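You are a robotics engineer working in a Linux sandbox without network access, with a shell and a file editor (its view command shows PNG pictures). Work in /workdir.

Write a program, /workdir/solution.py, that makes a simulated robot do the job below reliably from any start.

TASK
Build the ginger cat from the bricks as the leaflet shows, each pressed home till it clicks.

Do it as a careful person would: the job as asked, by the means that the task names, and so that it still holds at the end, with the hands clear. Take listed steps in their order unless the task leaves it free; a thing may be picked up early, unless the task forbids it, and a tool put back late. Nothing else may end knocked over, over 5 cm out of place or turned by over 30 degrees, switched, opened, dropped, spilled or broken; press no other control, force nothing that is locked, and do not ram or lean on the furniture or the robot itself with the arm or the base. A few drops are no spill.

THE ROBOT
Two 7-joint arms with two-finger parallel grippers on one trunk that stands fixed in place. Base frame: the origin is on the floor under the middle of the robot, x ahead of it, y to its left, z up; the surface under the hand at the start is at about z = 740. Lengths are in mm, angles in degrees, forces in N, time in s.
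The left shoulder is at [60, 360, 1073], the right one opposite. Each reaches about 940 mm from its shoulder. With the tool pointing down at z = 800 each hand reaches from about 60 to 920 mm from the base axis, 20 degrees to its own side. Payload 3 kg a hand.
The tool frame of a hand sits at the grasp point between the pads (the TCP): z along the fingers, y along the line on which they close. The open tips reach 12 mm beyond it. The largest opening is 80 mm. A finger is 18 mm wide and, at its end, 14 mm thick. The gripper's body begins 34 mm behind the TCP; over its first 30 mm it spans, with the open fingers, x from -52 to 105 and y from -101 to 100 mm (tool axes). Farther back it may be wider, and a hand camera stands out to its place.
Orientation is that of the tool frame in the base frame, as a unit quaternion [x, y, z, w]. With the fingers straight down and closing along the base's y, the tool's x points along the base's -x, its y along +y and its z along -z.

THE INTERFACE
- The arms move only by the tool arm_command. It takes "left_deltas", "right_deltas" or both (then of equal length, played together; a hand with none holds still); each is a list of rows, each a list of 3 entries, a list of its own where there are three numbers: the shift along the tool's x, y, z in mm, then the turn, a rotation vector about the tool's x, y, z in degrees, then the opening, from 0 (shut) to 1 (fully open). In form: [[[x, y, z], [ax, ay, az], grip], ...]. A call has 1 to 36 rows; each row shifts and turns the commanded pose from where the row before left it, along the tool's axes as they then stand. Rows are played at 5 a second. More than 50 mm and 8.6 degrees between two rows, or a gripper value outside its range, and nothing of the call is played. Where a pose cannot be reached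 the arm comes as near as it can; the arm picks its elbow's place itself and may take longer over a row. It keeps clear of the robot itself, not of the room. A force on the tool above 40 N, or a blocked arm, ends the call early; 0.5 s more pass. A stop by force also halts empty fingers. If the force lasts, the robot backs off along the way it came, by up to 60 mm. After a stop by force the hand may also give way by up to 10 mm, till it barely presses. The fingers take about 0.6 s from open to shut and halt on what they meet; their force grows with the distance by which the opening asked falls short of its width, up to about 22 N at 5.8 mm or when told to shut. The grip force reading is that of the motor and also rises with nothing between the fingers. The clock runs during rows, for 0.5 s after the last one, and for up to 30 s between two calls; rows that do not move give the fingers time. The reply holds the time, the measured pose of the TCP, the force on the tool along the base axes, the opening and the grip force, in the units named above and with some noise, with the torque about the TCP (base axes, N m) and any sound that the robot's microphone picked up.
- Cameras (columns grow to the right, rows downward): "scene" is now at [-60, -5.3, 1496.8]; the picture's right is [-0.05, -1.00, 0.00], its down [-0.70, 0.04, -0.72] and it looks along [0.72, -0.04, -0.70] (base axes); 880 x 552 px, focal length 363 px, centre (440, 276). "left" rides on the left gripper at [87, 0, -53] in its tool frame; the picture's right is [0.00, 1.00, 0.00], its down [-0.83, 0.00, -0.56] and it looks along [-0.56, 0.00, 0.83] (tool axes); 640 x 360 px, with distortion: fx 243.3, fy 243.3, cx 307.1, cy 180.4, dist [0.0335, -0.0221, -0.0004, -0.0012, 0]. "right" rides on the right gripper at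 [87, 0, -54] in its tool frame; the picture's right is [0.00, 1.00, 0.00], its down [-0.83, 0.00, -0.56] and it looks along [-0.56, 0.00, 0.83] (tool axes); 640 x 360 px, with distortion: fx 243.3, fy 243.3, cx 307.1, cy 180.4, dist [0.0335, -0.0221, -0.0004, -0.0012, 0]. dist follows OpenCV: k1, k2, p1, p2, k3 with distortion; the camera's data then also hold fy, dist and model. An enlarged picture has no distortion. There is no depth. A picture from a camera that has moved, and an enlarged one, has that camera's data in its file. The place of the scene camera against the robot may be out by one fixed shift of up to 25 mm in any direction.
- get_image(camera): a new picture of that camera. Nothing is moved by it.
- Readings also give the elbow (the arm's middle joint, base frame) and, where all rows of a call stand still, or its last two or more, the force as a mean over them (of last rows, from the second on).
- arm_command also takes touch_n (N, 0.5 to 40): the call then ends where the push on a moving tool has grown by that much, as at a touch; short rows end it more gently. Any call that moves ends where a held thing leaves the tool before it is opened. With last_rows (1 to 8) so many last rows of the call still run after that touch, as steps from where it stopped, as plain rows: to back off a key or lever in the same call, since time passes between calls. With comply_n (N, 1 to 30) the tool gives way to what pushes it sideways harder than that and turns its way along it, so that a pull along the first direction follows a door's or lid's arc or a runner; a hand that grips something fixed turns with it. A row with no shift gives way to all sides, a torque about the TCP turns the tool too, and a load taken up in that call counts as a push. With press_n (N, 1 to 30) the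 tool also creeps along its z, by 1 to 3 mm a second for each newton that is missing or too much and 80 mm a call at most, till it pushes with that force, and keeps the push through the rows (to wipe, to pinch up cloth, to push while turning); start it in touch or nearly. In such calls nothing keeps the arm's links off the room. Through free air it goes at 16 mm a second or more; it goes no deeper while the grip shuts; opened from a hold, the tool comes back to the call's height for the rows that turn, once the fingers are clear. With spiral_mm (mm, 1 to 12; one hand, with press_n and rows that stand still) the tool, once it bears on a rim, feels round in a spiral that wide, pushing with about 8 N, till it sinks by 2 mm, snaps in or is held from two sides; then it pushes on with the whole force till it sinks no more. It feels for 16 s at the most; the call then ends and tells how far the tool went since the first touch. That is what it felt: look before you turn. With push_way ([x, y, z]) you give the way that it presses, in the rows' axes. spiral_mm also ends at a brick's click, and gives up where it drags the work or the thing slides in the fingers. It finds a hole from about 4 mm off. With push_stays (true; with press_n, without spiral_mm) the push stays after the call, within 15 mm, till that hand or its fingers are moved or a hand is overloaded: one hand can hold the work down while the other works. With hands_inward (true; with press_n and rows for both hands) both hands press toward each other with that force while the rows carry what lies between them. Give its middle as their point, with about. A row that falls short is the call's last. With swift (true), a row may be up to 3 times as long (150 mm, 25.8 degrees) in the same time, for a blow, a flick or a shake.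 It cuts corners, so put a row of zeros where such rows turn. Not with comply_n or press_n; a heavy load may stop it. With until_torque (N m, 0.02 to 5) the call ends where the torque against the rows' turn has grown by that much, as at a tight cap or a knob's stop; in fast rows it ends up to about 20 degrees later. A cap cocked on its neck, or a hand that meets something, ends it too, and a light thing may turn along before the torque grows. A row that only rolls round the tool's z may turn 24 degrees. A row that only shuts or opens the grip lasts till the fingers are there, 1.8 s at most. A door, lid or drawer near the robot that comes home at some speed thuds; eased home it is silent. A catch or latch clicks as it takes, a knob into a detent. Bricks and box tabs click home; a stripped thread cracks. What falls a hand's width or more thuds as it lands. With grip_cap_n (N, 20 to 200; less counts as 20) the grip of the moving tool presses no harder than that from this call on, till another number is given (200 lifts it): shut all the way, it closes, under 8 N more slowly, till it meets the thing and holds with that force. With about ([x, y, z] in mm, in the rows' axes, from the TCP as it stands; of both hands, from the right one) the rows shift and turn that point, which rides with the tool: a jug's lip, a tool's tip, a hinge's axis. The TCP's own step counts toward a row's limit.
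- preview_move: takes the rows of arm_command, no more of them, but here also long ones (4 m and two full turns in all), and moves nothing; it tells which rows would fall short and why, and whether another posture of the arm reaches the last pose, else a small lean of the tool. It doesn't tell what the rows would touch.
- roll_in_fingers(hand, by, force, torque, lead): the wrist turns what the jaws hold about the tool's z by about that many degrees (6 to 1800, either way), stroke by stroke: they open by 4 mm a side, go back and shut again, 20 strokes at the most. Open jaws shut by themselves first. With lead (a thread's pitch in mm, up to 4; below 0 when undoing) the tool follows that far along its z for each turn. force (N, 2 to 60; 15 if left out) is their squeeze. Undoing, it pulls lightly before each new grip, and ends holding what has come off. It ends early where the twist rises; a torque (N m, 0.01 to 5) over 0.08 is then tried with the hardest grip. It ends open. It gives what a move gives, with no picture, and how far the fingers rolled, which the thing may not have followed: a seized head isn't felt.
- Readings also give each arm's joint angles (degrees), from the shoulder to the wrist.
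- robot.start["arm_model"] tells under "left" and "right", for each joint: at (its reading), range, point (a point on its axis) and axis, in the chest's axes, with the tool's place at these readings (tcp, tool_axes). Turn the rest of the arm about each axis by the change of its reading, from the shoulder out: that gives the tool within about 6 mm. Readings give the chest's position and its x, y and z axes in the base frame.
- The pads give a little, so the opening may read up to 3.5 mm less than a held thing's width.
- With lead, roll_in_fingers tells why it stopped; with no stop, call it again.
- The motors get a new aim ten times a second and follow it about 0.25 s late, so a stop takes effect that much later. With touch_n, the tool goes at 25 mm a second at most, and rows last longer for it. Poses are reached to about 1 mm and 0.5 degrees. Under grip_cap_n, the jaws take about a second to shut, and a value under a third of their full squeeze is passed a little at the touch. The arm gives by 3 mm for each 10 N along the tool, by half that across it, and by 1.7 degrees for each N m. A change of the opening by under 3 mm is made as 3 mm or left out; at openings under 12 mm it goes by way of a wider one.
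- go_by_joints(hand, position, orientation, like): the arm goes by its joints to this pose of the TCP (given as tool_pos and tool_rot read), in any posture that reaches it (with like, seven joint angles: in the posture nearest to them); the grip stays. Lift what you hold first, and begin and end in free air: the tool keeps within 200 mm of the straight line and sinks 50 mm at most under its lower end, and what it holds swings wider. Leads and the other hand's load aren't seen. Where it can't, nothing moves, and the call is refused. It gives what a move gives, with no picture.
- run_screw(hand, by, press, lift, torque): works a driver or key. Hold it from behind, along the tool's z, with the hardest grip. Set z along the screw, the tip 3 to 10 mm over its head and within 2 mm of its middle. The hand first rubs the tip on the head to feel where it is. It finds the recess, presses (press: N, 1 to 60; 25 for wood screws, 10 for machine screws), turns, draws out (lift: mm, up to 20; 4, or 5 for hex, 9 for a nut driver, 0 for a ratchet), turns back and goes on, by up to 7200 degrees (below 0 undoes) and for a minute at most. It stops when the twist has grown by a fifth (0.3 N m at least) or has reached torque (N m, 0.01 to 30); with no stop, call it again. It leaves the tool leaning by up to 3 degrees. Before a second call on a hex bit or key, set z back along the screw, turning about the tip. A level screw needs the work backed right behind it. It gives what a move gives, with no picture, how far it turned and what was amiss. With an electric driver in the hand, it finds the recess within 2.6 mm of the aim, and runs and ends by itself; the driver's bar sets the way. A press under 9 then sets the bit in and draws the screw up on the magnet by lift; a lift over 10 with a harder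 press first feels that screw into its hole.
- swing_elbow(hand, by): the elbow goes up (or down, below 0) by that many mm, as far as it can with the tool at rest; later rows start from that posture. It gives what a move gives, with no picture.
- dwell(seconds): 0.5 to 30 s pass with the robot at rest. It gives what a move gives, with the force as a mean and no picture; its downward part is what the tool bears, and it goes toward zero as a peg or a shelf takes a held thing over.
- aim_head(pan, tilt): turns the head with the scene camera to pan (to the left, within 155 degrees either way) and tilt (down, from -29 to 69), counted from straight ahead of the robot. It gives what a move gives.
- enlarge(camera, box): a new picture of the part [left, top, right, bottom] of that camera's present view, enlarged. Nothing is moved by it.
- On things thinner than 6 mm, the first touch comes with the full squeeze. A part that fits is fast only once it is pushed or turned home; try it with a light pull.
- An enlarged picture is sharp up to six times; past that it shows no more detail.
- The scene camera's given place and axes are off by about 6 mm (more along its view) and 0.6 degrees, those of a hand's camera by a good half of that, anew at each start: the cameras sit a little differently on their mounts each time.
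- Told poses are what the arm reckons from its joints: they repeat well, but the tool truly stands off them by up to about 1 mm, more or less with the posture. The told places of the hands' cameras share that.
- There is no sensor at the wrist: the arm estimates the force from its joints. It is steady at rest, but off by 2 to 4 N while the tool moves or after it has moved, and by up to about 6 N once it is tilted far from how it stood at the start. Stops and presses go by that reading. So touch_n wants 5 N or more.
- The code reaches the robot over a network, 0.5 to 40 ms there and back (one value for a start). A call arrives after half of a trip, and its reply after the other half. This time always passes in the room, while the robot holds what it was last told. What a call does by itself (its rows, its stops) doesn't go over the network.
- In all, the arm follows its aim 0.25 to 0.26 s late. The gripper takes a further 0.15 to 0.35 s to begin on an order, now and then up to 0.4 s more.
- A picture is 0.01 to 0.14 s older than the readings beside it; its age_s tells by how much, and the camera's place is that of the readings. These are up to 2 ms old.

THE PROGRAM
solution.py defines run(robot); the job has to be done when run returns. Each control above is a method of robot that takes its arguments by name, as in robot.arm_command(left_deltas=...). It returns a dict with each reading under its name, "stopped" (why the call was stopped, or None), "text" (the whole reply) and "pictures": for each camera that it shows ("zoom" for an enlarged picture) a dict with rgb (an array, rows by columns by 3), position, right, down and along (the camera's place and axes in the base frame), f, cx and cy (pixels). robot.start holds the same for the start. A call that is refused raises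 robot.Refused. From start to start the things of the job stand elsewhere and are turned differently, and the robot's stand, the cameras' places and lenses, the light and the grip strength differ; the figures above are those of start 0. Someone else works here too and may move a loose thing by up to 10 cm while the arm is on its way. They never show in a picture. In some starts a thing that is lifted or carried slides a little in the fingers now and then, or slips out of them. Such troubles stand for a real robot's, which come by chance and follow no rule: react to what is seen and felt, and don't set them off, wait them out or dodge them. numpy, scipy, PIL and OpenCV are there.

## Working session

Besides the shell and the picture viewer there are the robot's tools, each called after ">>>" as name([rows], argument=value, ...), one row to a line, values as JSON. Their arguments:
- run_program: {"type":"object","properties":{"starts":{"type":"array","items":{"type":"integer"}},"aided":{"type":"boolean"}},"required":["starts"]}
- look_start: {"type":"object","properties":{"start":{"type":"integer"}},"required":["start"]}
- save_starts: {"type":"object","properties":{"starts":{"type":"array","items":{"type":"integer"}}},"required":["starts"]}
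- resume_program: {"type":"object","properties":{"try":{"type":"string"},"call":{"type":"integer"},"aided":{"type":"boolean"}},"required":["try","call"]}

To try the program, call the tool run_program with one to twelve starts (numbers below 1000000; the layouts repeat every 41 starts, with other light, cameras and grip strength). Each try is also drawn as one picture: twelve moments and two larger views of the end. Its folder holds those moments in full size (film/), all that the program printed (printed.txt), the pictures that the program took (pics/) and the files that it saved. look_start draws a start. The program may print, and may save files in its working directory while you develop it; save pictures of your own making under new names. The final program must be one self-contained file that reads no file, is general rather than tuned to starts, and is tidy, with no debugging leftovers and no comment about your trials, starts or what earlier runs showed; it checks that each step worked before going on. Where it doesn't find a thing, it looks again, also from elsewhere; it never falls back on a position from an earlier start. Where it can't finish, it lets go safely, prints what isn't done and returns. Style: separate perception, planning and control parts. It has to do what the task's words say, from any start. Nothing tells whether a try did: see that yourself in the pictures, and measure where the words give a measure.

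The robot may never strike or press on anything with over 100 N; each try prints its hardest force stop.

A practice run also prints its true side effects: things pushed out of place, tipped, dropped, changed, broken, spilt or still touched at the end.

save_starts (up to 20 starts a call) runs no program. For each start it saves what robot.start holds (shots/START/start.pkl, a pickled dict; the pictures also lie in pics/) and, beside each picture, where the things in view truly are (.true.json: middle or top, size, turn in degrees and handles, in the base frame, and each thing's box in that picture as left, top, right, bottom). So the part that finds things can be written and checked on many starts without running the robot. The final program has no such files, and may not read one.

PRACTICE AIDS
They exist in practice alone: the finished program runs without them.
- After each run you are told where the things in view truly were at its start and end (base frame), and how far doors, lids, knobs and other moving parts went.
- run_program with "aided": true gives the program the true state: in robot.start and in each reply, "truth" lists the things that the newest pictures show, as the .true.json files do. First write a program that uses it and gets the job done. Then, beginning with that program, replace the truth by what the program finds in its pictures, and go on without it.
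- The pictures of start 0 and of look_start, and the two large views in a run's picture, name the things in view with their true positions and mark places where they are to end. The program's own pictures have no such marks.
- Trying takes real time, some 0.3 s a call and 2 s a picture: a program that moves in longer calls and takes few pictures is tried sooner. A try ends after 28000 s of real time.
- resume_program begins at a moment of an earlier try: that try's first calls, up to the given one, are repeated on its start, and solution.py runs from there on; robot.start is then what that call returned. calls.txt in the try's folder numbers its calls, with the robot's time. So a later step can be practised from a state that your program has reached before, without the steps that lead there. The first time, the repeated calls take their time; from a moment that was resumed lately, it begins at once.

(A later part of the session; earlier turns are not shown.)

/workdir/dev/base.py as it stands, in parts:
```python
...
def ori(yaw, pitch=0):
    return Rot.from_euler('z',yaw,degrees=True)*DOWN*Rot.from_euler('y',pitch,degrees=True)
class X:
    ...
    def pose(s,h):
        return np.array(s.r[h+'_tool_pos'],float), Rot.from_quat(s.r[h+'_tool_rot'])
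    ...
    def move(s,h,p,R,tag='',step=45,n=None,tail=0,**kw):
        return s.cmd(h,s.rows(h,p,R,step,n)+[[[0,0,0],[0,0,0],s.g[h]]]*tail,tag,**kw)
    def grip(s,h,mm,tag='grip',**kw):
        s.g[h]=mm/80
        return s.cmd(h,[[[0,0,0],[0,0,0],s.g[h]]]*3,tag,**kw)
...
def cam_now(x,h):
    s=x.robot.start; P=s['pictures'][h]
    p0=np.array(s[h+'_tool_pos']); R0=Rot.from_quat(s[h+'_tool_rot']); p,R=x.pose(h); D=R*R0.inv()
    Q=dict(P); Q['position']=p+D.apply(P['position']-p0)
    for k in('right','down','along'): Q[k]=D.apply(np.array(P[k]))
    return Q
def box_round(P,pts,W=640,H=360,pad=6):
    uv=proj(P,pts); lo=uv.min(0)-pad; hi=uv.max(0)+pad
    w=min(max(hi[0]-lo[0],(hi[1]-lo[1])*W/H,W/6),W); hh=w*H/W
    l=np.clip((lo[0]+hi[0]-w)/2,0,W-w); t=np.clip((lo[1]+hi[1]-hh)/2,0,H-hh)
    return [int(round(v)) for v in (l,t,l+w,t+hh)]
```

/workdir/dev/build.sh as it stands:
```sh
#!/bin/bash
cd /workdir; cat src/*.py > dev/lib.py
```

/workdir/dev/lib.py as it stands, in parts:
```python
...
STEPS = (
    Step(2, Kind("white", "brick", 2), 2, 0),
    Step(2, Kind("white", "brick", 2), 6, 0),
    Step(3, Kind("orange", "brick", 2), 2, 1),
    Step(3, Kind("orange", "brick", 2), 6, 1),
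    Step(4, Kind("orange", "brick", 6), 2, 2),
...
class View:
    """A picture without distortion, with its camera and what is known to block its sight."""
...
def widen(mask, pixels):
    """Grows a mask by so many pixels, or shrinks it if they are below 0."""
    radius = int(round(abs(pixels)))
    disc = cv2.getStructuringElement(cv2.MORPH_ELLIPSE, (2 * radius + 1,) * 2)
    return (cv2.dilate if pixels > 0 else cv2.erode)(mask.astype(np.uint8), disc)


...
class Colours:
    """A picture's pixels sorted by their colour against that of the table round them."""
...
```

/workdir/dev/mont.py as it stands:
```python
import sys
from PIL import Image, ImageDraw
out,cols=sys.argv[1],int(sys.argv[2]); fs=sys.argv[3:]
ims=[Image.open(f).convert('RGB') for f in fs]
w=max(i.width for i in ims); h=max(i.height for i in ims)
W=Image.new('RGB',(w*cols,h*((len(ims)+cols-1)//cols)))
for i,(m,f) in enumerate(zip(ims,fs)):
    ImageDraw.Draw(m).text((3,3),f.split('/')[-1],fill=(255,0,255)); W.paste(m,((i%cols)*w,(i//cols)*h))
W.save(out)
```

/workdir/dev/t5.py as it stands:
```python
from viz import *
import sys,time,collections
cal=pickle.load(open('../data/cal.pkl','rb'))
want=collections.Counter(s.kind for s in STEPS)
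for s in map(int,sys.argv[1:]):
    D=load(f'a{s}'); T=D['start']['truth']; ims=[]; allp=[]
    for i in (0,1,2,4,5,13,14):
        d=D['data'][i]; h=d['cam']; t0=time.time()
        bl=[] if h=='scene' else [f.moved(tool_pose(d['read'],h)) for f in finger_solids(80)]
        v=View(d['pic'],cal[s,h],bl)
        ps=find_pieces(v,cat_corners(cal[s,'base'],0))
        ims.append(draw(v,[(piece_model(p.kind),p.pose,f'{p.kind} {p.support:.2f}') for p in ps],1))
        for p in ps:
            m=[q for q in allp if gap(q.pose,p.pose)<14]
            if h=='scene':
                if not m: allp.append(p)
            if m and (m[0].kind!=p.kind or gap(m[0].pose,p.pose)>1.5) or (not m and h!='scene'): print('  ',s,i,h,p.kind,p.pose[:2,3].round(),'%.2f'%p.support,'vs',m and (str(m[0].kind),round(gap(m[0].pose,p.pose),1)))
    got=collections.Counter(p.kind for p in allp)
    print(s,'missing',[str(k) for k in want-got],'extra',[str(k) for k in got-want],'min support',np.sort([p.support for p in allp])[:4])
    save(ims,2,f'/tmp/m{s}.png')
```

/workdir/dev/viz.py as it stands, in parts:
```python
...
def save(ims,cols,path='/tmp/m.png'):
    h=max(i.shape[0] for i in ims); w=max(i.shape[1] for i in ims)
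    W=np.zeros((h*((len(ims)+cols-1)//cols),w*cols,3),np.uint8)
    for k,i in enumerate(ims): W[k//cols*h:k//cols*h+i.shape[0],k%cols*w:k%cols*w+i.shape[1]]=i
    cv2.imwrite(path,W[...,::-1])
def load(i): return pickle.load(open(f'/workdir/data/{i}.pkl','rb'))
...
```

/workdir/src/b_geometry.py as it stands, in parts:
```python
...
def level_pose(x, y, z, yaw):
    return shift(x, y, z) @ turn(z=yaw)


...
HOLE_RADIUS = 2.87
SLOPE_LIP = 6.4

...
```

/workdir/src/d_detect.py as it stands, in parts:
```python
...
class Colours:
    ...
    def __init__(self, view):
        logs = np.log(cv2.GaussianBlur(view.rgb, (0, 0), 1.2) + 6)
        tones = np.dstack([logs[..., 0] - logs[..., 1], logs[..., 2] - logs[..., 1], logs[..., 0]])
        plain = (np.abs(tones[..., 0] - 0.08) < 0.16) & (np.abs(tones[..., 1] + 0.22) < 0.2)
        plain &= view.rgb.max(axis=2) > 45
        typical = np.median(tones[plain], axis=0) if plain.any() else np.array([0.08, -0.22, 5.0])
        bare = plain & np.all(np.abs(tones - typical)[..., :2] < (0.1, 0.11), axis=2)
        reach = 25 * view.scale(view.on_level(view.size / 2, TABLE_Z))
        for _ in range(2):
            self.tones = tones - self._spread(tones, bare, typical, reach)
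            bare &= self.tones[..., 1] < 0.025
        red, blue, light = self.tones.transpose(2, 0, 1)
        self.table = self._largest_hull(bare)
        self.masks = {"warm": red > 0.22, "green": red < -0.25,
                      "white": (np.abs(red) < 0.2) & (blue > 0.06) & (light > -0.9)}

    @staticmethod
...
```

```bash
cd /workdir/dev; sed -i 's/^SLOPE_LIP = 6.4/SLOPE_LIP = 6.7/' ../src/b_geometry.py; ./build.sh; cat > t7.py <<'E'
from viz import *
import sys
cal=pickle.load(open('../data/cal.pkl','rb')); ims=[]
for a in sys.argv[1:]:
    s,i=map(int,a.split(':')); D=load(f'a{s}'); d=D['data'][i]; h=d['cam']
    v=View(d['pic'],cal[s,h]); C=Colours(v)
    m=np.dstack([C.masks['warm'],C.masks['green'],C.masks['white']]).astype(np.uint8)*255
    m[~C.table]//=2
    t=np.dstack([(C.tones[...,0]*400+128),(C.tones[...,1]*600+128),(C.tones[...,2]*200+128)]).clip(0,255).astype(np.uint8)
    ims+=[cv2.resize(x,None,fx=.66,fy=.66,interpolation=cv2.INTER_AREA) for x in (v.rgb.astype(np.uint8),m,np.dstack([t[...,1]]*3))]
save(ims,3)
E
python3 t7.py 3:0 4:0 5:0 7:0 10:0
```

```text
(no output)
```

View /tmp/m.png

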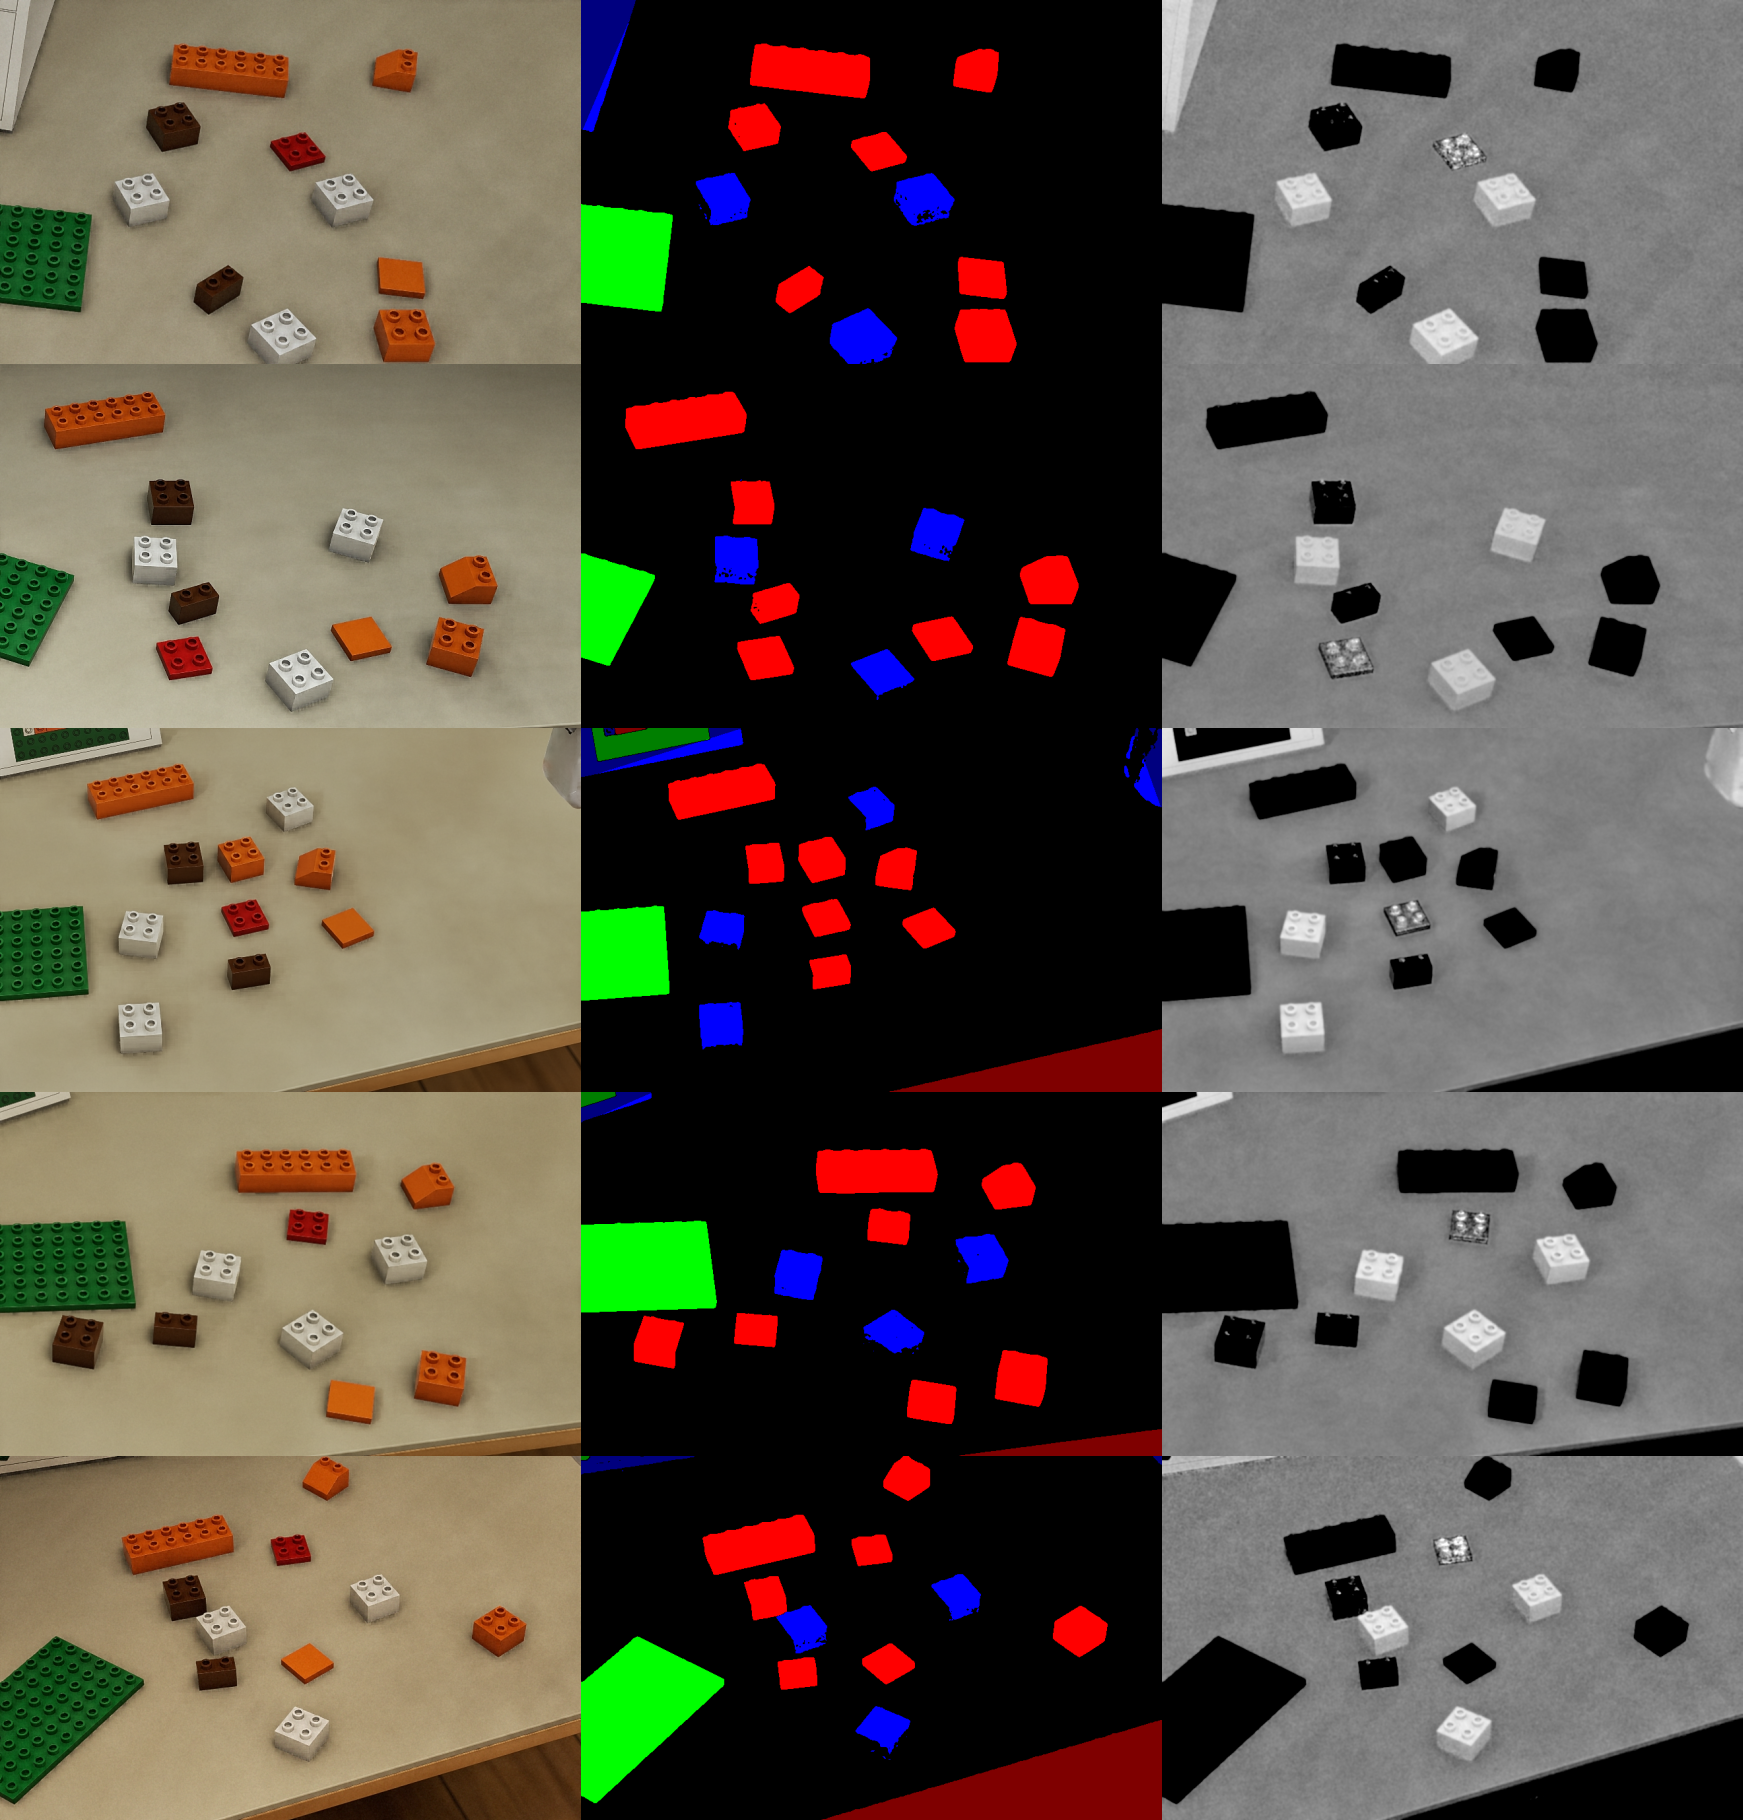

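```bash
cd /workdir/dev; cat > t8.py <<'E'
from viz import *
cal=pickle.load(open('../data/cal.pkl','rb'))
D=load('a4'); d=D['data'][0]; v=View(d['pic'],cal[4,'scene']); C=Colours(v)
for y in range(430,530,6): print(y,v.rgb[y,430],C.tones[y,430],C.masks['white'][y,430])
E
python3 t8.py; grep -n '"white"' ../src/d_detect.py
```

```text
430 [162. 157. 132.] [-0.01 -0.01 -0.01] False
436 [153. 147. 124.] [-0.   -0.01 -0.04] False
442 [143. 138. 116.] [-0.    0.01 -0.07] False
448 [157. 156. 151.] [-0.04  0.11 -0.01] True
454 [170. 169. 159.] [-0.03  0.1  -0.08] True
460 [169. 167. 161.] [-0.03  0.11  0.15] True
466 [209. 209. 201.] [-0.03  0.11  0.1 ] True
472 [218. 219. 213.] [-0.04  0.12  0.27] True
478 [244. 245. 236.] [-0.03  0.1   0.19] True
484 [131. 125. 111.] [ 0.    0.04 -0.18] False
490 [126. 122. 107.] [ 0.    0.03 -0.23] False
496 [123. 118. 105.] [ 0.01  0.03 -0.28] False
502 [110. 105.  92.] [ 0.01  0.04 -0.35] False
508 [96. 90. 82.] [ 0.01  0.04 -0.5 ] False
514 [90. 88. 74.] [ 0.    0.   -0.52] False
520 [124. 120.  99.] [ 0.01 -0.03 -0.25] False
526 [154. 148. 125.] [ 0.   -0.01 -0.07] False
7:FAMILY = {"white": "white", "green": "green", "orange": "warm", "red": "warm", "brown": "warm"}
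27:                      "white": (np.abs(red) < 0.2) & (blue > 0.06) & (light > -0.9)}
53:            return "white" if blue > 0.03 else None
172:    coloured = colours.masks["warm"] | colours.masks["white"] if count else False
```

```bash
cd /workdir; python3 - <<'E'
p='src/d_detect.py'; s=open(p).read()
s=s.replace("""        self.masks = {"warm": red > 0.22, "green": red < -0.25,
                      "white": (np.abs(red) < 0.2) & (blue > 0.06) & (light > -0.9)}
""","""        grey = (np.abs(red) < 0.2) & (light > -0.9)
        lit = widen(grey & (blue > 0.06), -2)
        near_lit = cv2.distanceTransform(1 - lit, cv2.DIST_L2, 3) < 0.6 * reach
        shaded = grey & near_lit & (cv2.GaussianBlur(blue.clip(-0.05, 0.08), (0, 0), 1.5) > 0.022)
        self.masks = {"warm": red > 0.22, "green": red < -0.25, "white": shaded}
""")
s=s.replace('return "white" if blue > 0.03 else None','return "white" if blue > 0.02 else None')
open(p,'w').write(s)
E
dev/build.sh; cd dev; python3 t5.py 0 1 2 3 4 5 7 10; python3 t7.py 4:0 5:0 7:0 0:5 1:4 2:5
```

```text
0 missing [] extra [] min support [0.78 0.78 0.79 0.79]
1 missing [] extra [] min support [0.73 0.75 0.77 0.77]
2 missing ['orange 2x2 slope'] extra [] min support [0.74 0.75 0.78 0.78]
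3 missing ['white 2x2 brick'] extra [] min support [0.72 0.73 0.73 0.75]
   4 13 left orange 2x2 brick [809.  81.] 0.62 vs ('orange 2x2 brick', 1.5)
   4 13 left orange 2x4 plate [801. 216.] 0.68 vs ('orange 2x4 plate', 1.5)
   4 14 left orange 2x2 brick [807.  80.] 0.64 vs ('orange 2x2 brick', 1.6)
4 missing [] extra [] min support [0.74 0.77 0.77 0.77]
   5 14 left white 1x2 brick [694. 294.] 0.76 vs ('white 1x2 brick', 1.7)
5 missing [] extra [] min support [0.72 0.75 0.76 0.77]
   7 13 left white 1x2 brick [648. 288.] 0.85 vs ('white 1x2 brick', 1.7)
7 missing [] extra [] min support [0.69 0.73 0.74 0.74]
   10 13 left white 1x2 brick [617. 277.] 0.87 vs ('white 1x2 brick', 2.0)
   10 13 left white 2x4 brick [709. 186.] 0.77 vs ('white 2x4 brick', 2.0)
   10 14 left green 1x2 brick [698.  85.] 0.82 vs ('green 1x2 brick', 1.6)
   10 14 left white 2x4 brick [709. 186.] 0.79 vs ('white 2x4 brick', 1.6)
10 missing ['orange 2x2 slope'] extra [] min support [0.68 0.71 0.71 0.73]
```

View /tmp/m.png

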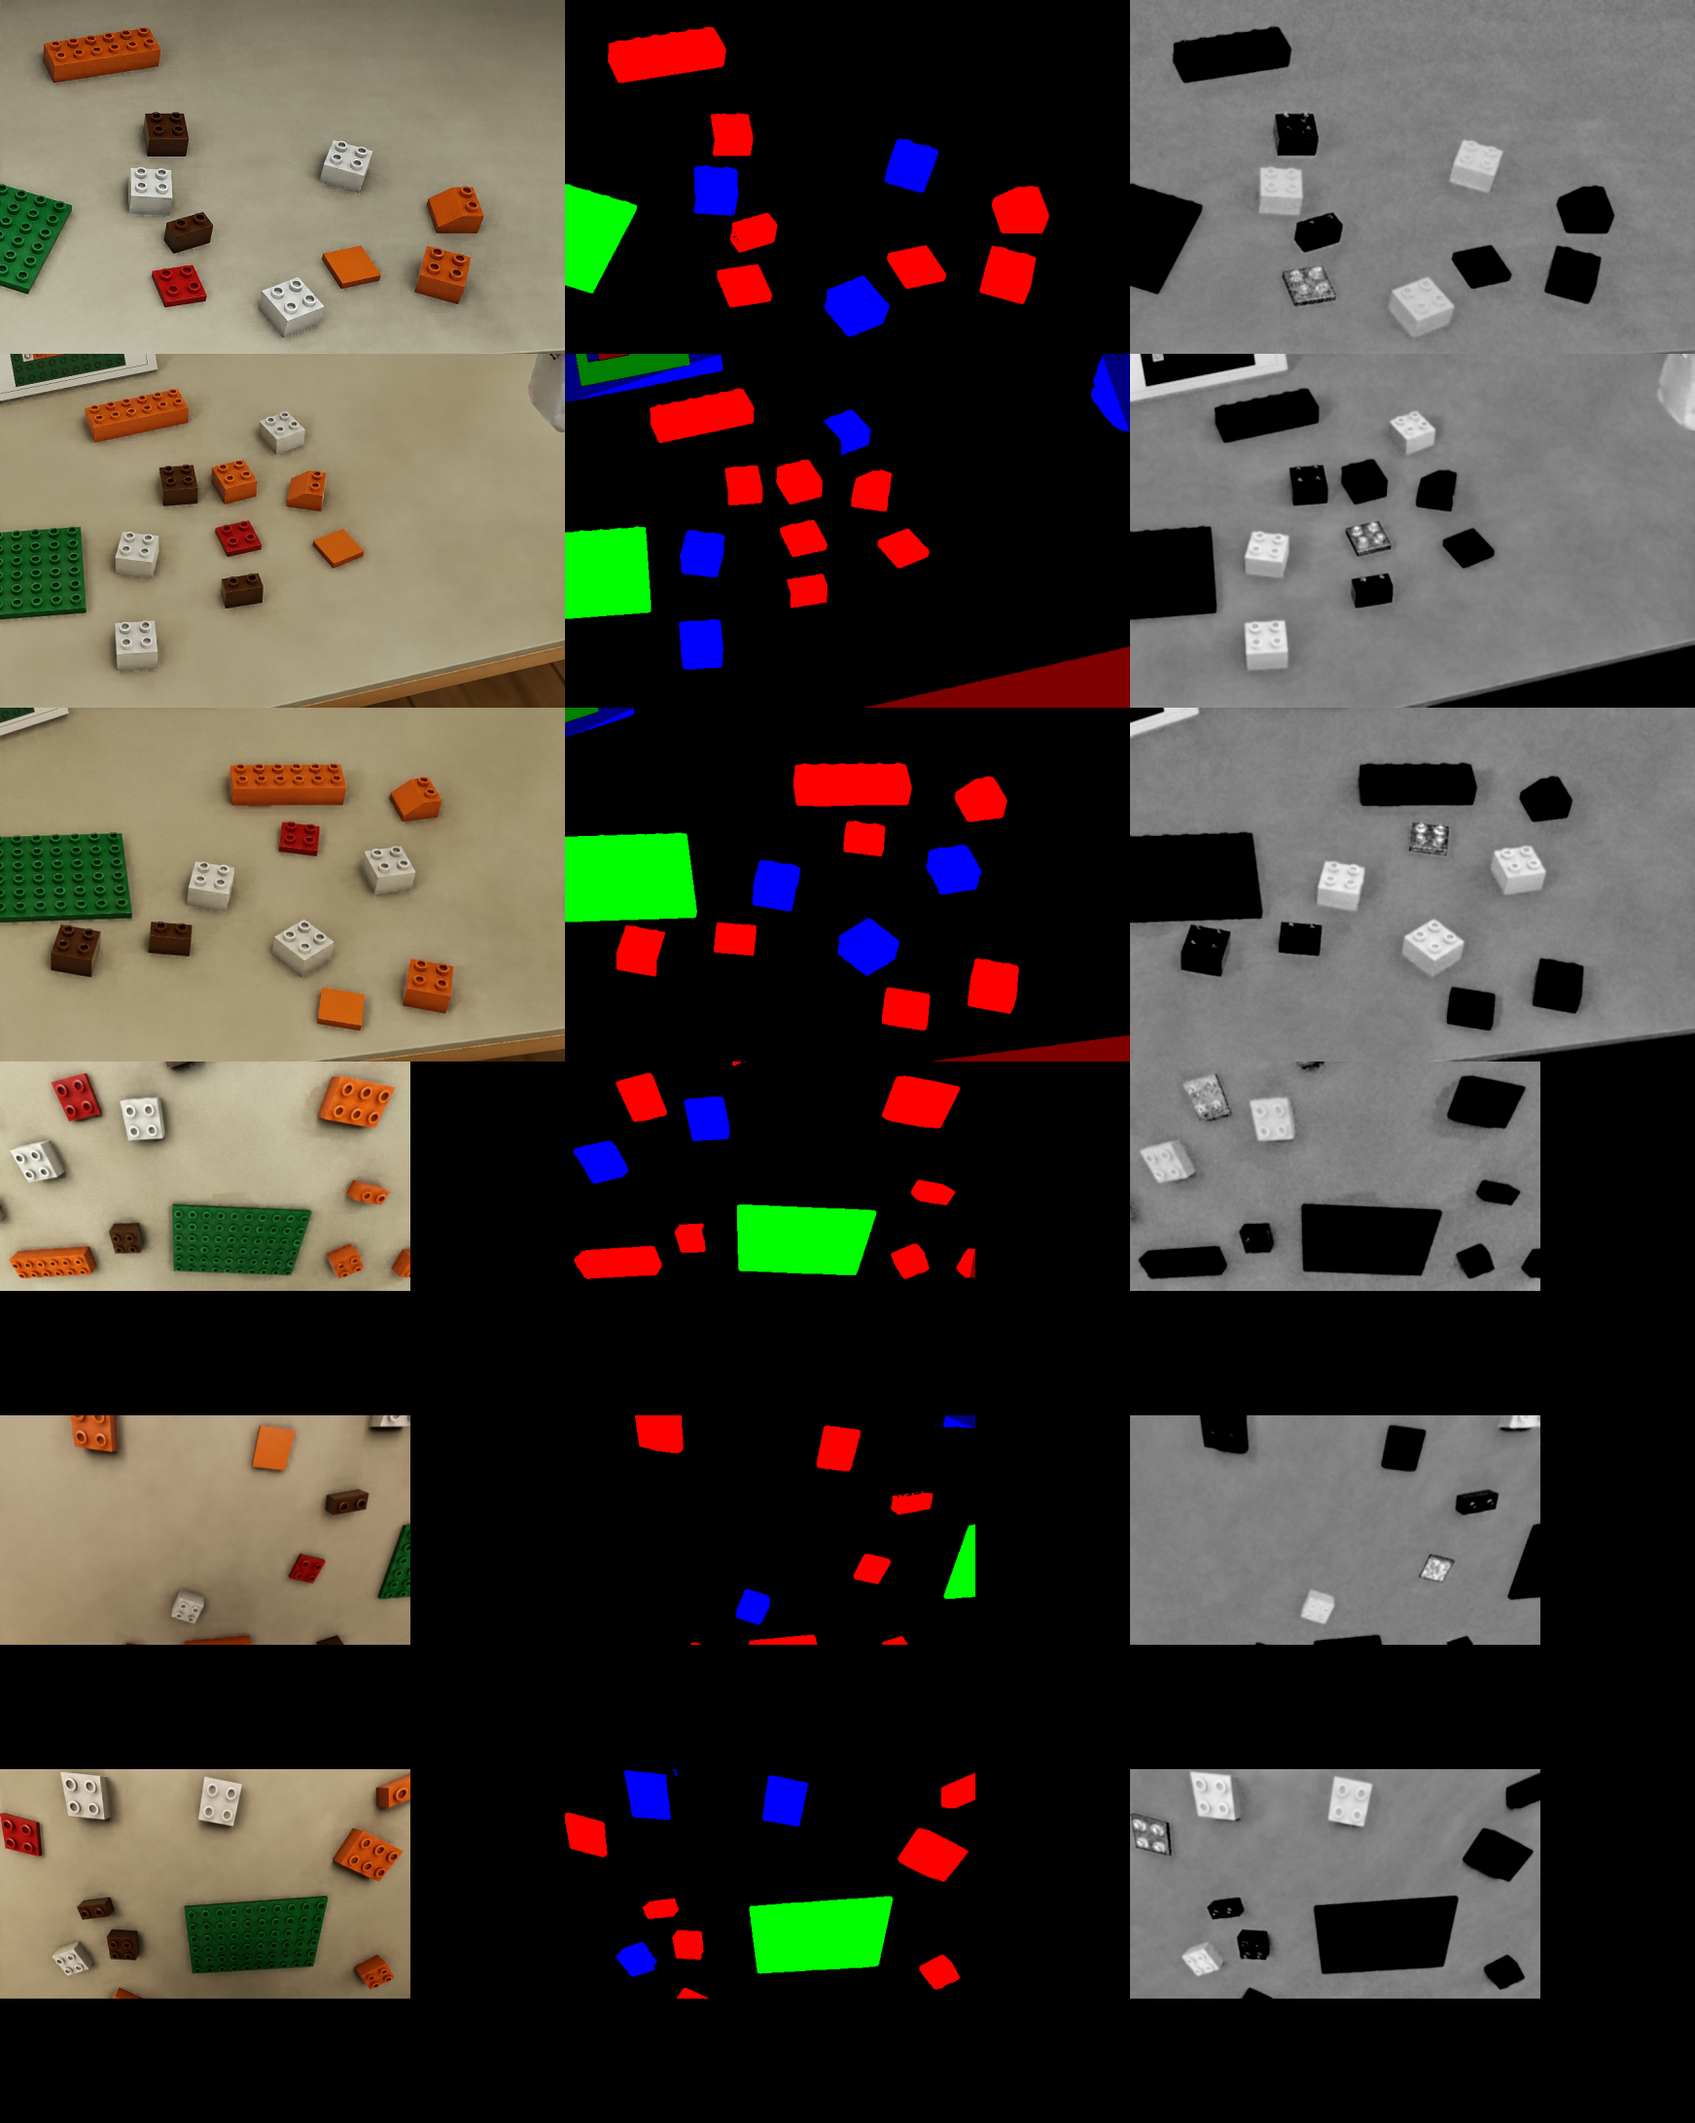

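```bash
cd /workdir/dev; cat > t9.py <<'E'
from viz import *
import glob
for s in range(20):
    T=json.load(open(glob.glob(f'../shots/{s}/**/*scene*.true.json',recursive=True)[0]))
    T=T if isinstance(T,list) else list(T.values())[0]
    t=[t for t in T if 'base plate' in t['name']]
    if not t: print(s,'no plate'); continue
    t=t[0]; P=level_pose(*t['centre'][:2],740,t['yaw'])
    R=lambda p,sh=-360: np.hypot(p[0]-60,p[1]-sh)
    out=[round(R((P@STEPS[i].seat)[:3,3])) for i in (0,1,11,19)]
    far=sorted([(round(min(R(q['centre']),R(q['centre'],360))),q['name'][:18],q['centre'][:2]) for q in T if q is not t])[-2:]
    print(s,t['centre'][:2],t['yaw'],out,'nleft',sum(R(q['centre'])>780 for q in T),far)
S=pickle.load(open('../shots/0/start.pkl','rb')); print(S['arm_model']['right'])
E
python3 t9.py
```

```text
Traceback (most recent call last):
  File "/workdir/dev/t9.py", line 6, in <module>
    t=[t for t in T if 'base plate' in t['name']]
                  ^
TypeError: 'float' object is not iterable
```

```bash
cd /workdir/dev; ls ../shots/0 ../shots/0/pics; head -c 600 ../shots/0/pics/000_scene.true.json; sed -i "s/list(T.values())\[0\]/[v for v in T.values() if isinstance(v,list)][0]/" t9.py; python3 t9.py
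```

```text
../shots/0:
pics
start.pkl

../shots/0/pics:
000_left.json
000_left.png
000_left.true.json
000_right.json
000_right.png
000_right.true.json
000_scene.json
000_scene.png
000_scene.true.json
{"time_s": 0.0, "things": [{"name": "green base plate", "centre": [766.0, -110.0, 745.0], "size": [160.0, 96.0, 11.0], "yaw": -93.0, "tilt": 0, "foot_top_z": [740.0, 751.0], "box": [440, 257, 492, 279]}, {"name": "white two-by-two brick", "centre": [625.0, -206.0, 752.0], "size": [32.0, 32.0, 23.0], "yaw": 93.0, "tilt": 0, "foot_top_z": [740.0, 763.0], "box": [497, 292, 511, 305]}, {"name": "white two-by-two brick", "centre": [712.0, -402.0, 752.0], "size": [32.0, 32.0, 23.0], "yaw": -93.0, "tilt": 0, "foot_top_z": [740.0, 763.0], "box": [555, 269, 570, 281]}, {"name": "orange two-by-two brick0 [766.0, -110.0] -93.0 [762, 737, 772, 732] nleft 3 [(774, 'orange two-by-two ', [795.0, 118.0]), (802, 'orange two-by-two ', [791.0, 29.0])]
1 [727.0, -72.0] -84.0 [737, 718, 745, 714] nleft 5 [(828, 'brown two-by-two b', [870.0, -186.0]), (856, 'orange two-by-two ', [850.0, 30.0])]
2 [750.0, -90.0] -86.0 [751, 732, 760, 728] nleft 4 [(823, 'orange two-by-six ', [874.0, -241.0]), (824, 'orange two-by-two ', [865.0, 184.0])]
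3 [693.0, -109.0] -104.0 [700, 663, 715, 654] nleft 6 [(777, 'orange two-by-two ', [769.0, 42.0]), (818, 'orange two-by-six ', [878.0, -340.0])]
4 [704.0, -97.0] -118.0 [721, 671, 740, 659] nleft 5 [(836, 'orange two-by-six ', [888.0, -243.0]), (840, 'orange two-by-thre', [820.0, -2.0])]
5 [731.0, -97.0] -100.0 [738, 705, 751, 697] nleft 5 [(832, 'white two-by-four ', [851.0, 103.0]), (844, 'orange two-by-six ', [899.0, -269.0])]
6 [695.0, -127.0] -105.0 [695, 658, 710, 650] nleft 6 [(812, 'white two-by-two b', [845.0, -151.0]), (841, 'orange two-by-thre', [834.0, 31.0])]
7 [761.0, -134.0] -97.0 [751, 724, 762, 718] nleft 4 [(769, 'orange two-by-two ', [782.0, 94.0]), (774, 'orange two-by-six ', [834.0, -370.0])]
8 [758.0, -73.0] -63.0 [753, 758, 752, 760] nleft 6 [(823, 'orange two-by-two ', [828.0, 64.0]), (879, 'orange two-by-two ', [896.0, 88.0])]
9 [749.0, -135.0] -111.0 [745, 705, 761, 696] nleft 5 [(831, 'orange two-by-two ', [858.0, 128.0]), (855, 'brown two-by-two b', [900.0, -203.0])]
10 [696.0, -99.0] -56.0 [682, 695, 678, 699] nleft 5 [(814, 'orange two-by-two ', [829.0, 94.0]), (870, 'orange two-by-thre', [852.0, -1.0])]
11 [718.0, -129.0] -75.0 [701, 696, 704, 695] nleft 6 [(846, 'orange two-by-six ', [898.0, -242.0]), (880, 'orange two-by-two ', [898.0, 91.0])]
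12 [724.0, -127.0] -72.0 [705, 704, 707, 704] nleft 6 [(829, 'brown two-by-two b', [869.0, -180.0]), (829, 'orange two-by-thre', [854.0, 121.0])]
13 [740.0, -62.0] -84.0 [753, 733, 761, 729] nleft 4 [(788, 'orange two-by-two ', [826.0, 177.0]), (831, 'white two-by-four ', [847.0, 92.0])]
14 [788.0, -127.0] -72.0 [765, 765, 766, 766] nleft 4 [(809, 'orange two-by-two ', [785.0, -1.0]), (822, 'white two-by-four ', [861.0, 174.0])]
15 [742.0, -74.0] -80.0 [747, 733, 754, 730] nleft 3 [(754, 'orange two-by-six ', [814.0, -351.0]), (854, 'orange two-by-two ', [846.0, 27.0])]
16 [738.0, -102.0] -122.0 [751, 700, 771, 688] nleft 6 [(817, 'orange two-by-six ', [875.0, -305.0]), (874, 'orange two-by-two ', [873.0, 39.0])]
17 [782.0, -136.0] -59.0 [749, 764, 745, 769] nleft 4 [(773, 'orange two-by-two ', [782.0, 84.0]), (794, 'orange two-by-six ', [853.0, -331.0])]
18 [736.0, -111.0] -118.0 [745, 697, 763, 685] nleft 5 [(802, 'orange two-by-two ', [785.0, 18.0]), (843, 'orange two-by-six ', [902.0, -315.0])]
19 [764.0, -96.0] -96.0 [767, 738, 779, 732] nleft 3 [(737, 'red two-by-two bui', [784.0, -222.0]), (800, 'orange two-by-thre', [793.0, 39.0])]
{'at': [8.41, 15.82, 4.8, 111.92, -1.65, 52.3, 14.06], 'range': [[-164.0, 164.0], [-99.0, 99.0], [-164.0, 164.0], [6.0, 174.0], [-164.0, 164.0], [-33.0, 179.0], [-209.0, 119.0]], 'point': [[60.0, -360.0, 0.0], [60.0, -360.0, 0.0], [145.2, -347.4, 304.0], [222.5, -329.0, 281.6], [566.8, -245.4, 112.1], [566.8, -245.4, 112.1], [652.2, -224.0, 5.2]], 'axis': [[0.0, 0.0, 1.0], [-0.1462, 0.9893, 0.0], [0.2698, 0.0399, 0.9621], [-0.2254, 0.974, 0.0228], [0.7678, 0.192, -0.6113], [-0.2426, 0.9701, 0.0], [0.0003, 0.0001, -1.0]], 'slides': [False, False, False, False, False, False, False], 'tcp': [652.2, -224.0, -94.8], 'tool_axes': [[-1.0, 0.0004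, -0.0003], [0.0004, 1.0, 0.0001], [0.0003, 0.0001, -1.0]]}
```

```bash
cd /workdir; cat > solution.py <<'E'
import sys, pickle, time; sys.path.insert(0,'/workdir/dev')
from base import *
def run(robot):
    x=X(robot); h='right'; data=[]
    def shot(tag,cam,box):
        r=robot.enlarge(camera=cam,box=box); data.append(dict(tag=tag,cam=cam,box=box,pic=r['pictures']['zoom'],read={k:v for k,v in x.r.items() if k not in('pictures','truth')}))
    x.move('left',[480,420,1000],ori(0))
    # left camera looks level toward -y
    x.move('left',[560,230,1000],ori(-90),tail=1)
    x.move('left',[560,200,1000],ori(-90,-56),tail=1)
    x.grip('right',40)
    for yaw in (0,90,180,45):
        x.move('right',[560,-120,1010],ori(yaw) if yaw!=180 else ori(179),tail=1)
        p=x.pose('right')[0]
        shot('grip','left',box_round(cam_now(x,'left'),[p+[d,0,z] for d in(-130,130) for z in(-20,200)]))
        shot('finger','left',box_round(cam_now(x,'left'),[p+[d,0,z] for d in(-50,50) for z in(-20,60)]))
    pickle.dump(dict(data=data),open('data.pkl','wb'))
E
```

```text
(no output)
```

>>> run_program(starts=[0], aided=true)

```text
start 0: the program ran to its end; ended at 22 s after 16 calls; force stops 0; side effects: none; picture: runs/007_start0/film.png
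truly, at the start (base frame, mm): green base plate middle [766.0, -110.0, 745.0], turned -93.0 degrees; white two-by-two brick middle [625.0, -206.0, 752.0], turned 93.0 degrees; white two-by-two brick middle [712.0, -402.0, 752.0], turned -93.0 degrees; orange two-by-two brick middle [605.0, -432.0, 752.0], turned -69.0 degrees; orange two-by-two brick middle [791.0, 29.0, 752.0], turned -58.0 degrees; orange two-by-six brick middle [792.0, -345.0, 752.0], turned 94.0 degrees; orange two-by-three brick middle [614.0, -19.0, 752.0], turned -99.0 degrees; brown two-by-two brick middle [755.0, -244.0, 752.0], turned -88.0 degrees; white two-by-two brick middle [663.0, -317.0, 752.0], turned 100.0 degrees; orange two-by-two building tile middle [616.0, -367.0, 743.0], turned 84.0 degrees; red two-by-two building plate middle [609.0, -265.0, 745.0], turned -78.0 degrees; brown one-by-two brick middle [575.0, -167.0, 752.0], turned -76.0 degrees; white two-by-four brick middle [719.0, 178.0, 752.0], turned -78.0 degrees; orange one-by-two brick middle [698.0, 24.0, 752.0], turned -101.0 degrees; orange two-by-two brick middle [795.0, 118.0, 752.0], turned 87.0 degrees; green one-by-two brick middle [606.0, 118.0, 752.0], turned -82.0 degrees
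truly, at the end (base frame, mm): green base plate middle [766.0, -110.0, 745.0], turned -93.0 degrees; white two-by-two brick middle [625.0, -206.0, 752.0], turned 93.0 degrees; white two-by-two brick middle [712.0, -402.0, 752.0], turned -93.0 degrees; orange two-by-two brick middle [605.0, -432.0, 752.0], turned -69.0 degrees; orange two-by-two brick middle [791.0, 29.0, 752.0], turned -58.0 degrees; orange two-by-six brick middle [792.0, -345.0, 752.0], turned 94.0 degrees; orange two-by-three brick middle [614.0, -19.0, 752.0], turned -99.0 degrees; brown two-by-two brick middle [755.0, -244.0, 752.0], turned -88.0 degrees; white two-by-two brick middle [663.0, -317.0, 752.0], turned 100.0 degrees; orange two-by-two building tile middle [616.0, -367.0, 743.0], turned 84.0 degrees; red two-by-two building plate middle [609.0, -265.0, 745.0], turned -78.0 degrees; brown one-by-two brick middle [575.0, -167.0, 752.0], turned -76.0 degrees; white two-by-four brick middle [719.0, 178.0, 752.0], turned -78.0 degrees; orange one-by-two brick middle [698.0, 24.0, 752.0], turned -101.0 degrees; orange two-by-two brick middle [795.0, 118.0, 752.0], turned 87.0 degrees; green one-by-two brick middle [606.0, 118.0, 752.0], turned -82.0 degrees
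 t 2.3 [480.8, 419.6, 999.6] [-0.11  0.   -0.11] F [3.8, -0.7, -0.7] T [-0.04, 0.63, 0.25] o 80.1 0.1 {}
 t 6.2 [559.2, 230.4, 999.6] [-89.84   0.08   0.41] F [1.4, -0.3, -0.4] T [-0.02, 0.18, 0.06] o 80.1 0.0 {}
 t 8.5 [559.8, 200.5, 1000.3] [-90.14   0.08 -56.17] F [3.5, 3.0, -2.6] T [-0.38, 0.42, -0.03] o 80.1 0.0 {}
grip t 10.0 [652.2, -224.0, 978.2] [ 0.  0. -0.] F [1.0, -0.1, 0.7] T [0.09, 0.12, 0.06] o 39.9 0.1 {}
 t 11.5 [559.7, -120.3, 1009.9] [ 0.   -0.11 -0.  ] F [-0.3, 0.2, 0.3] T [-0.02, -0.09, 0.09] o 39.9 0.1 {}
 t 14.7 [559.6, -120.1, 1009.6] [89.84  0.08 -0.08] F [0.2, 1.0, -0.1] T [0.14, -0.14, 0.12] o 39.9 0.1 {}
 t 17.8 [559.7, -119.9, 1009.6] [179.31   0.11   0.12] F [-0.7, -1.7, 0.2] T [0.27, -0.16, 0.05] o 39.9 0.1 {}
 t 22.0 [559.6, -120.0, 1009.7] [44.56 -0.09 -0.21] F [0.8, -0.2, 0.2] T [-0.04, 0.08, 0.16] o 39.9 0.0 {}
```

```bash
cd /workdir; python3 dev/mont.py /tmp/m.png 2 runs/007_start0/pics/*zoom.png
```

```text
(no output)
```

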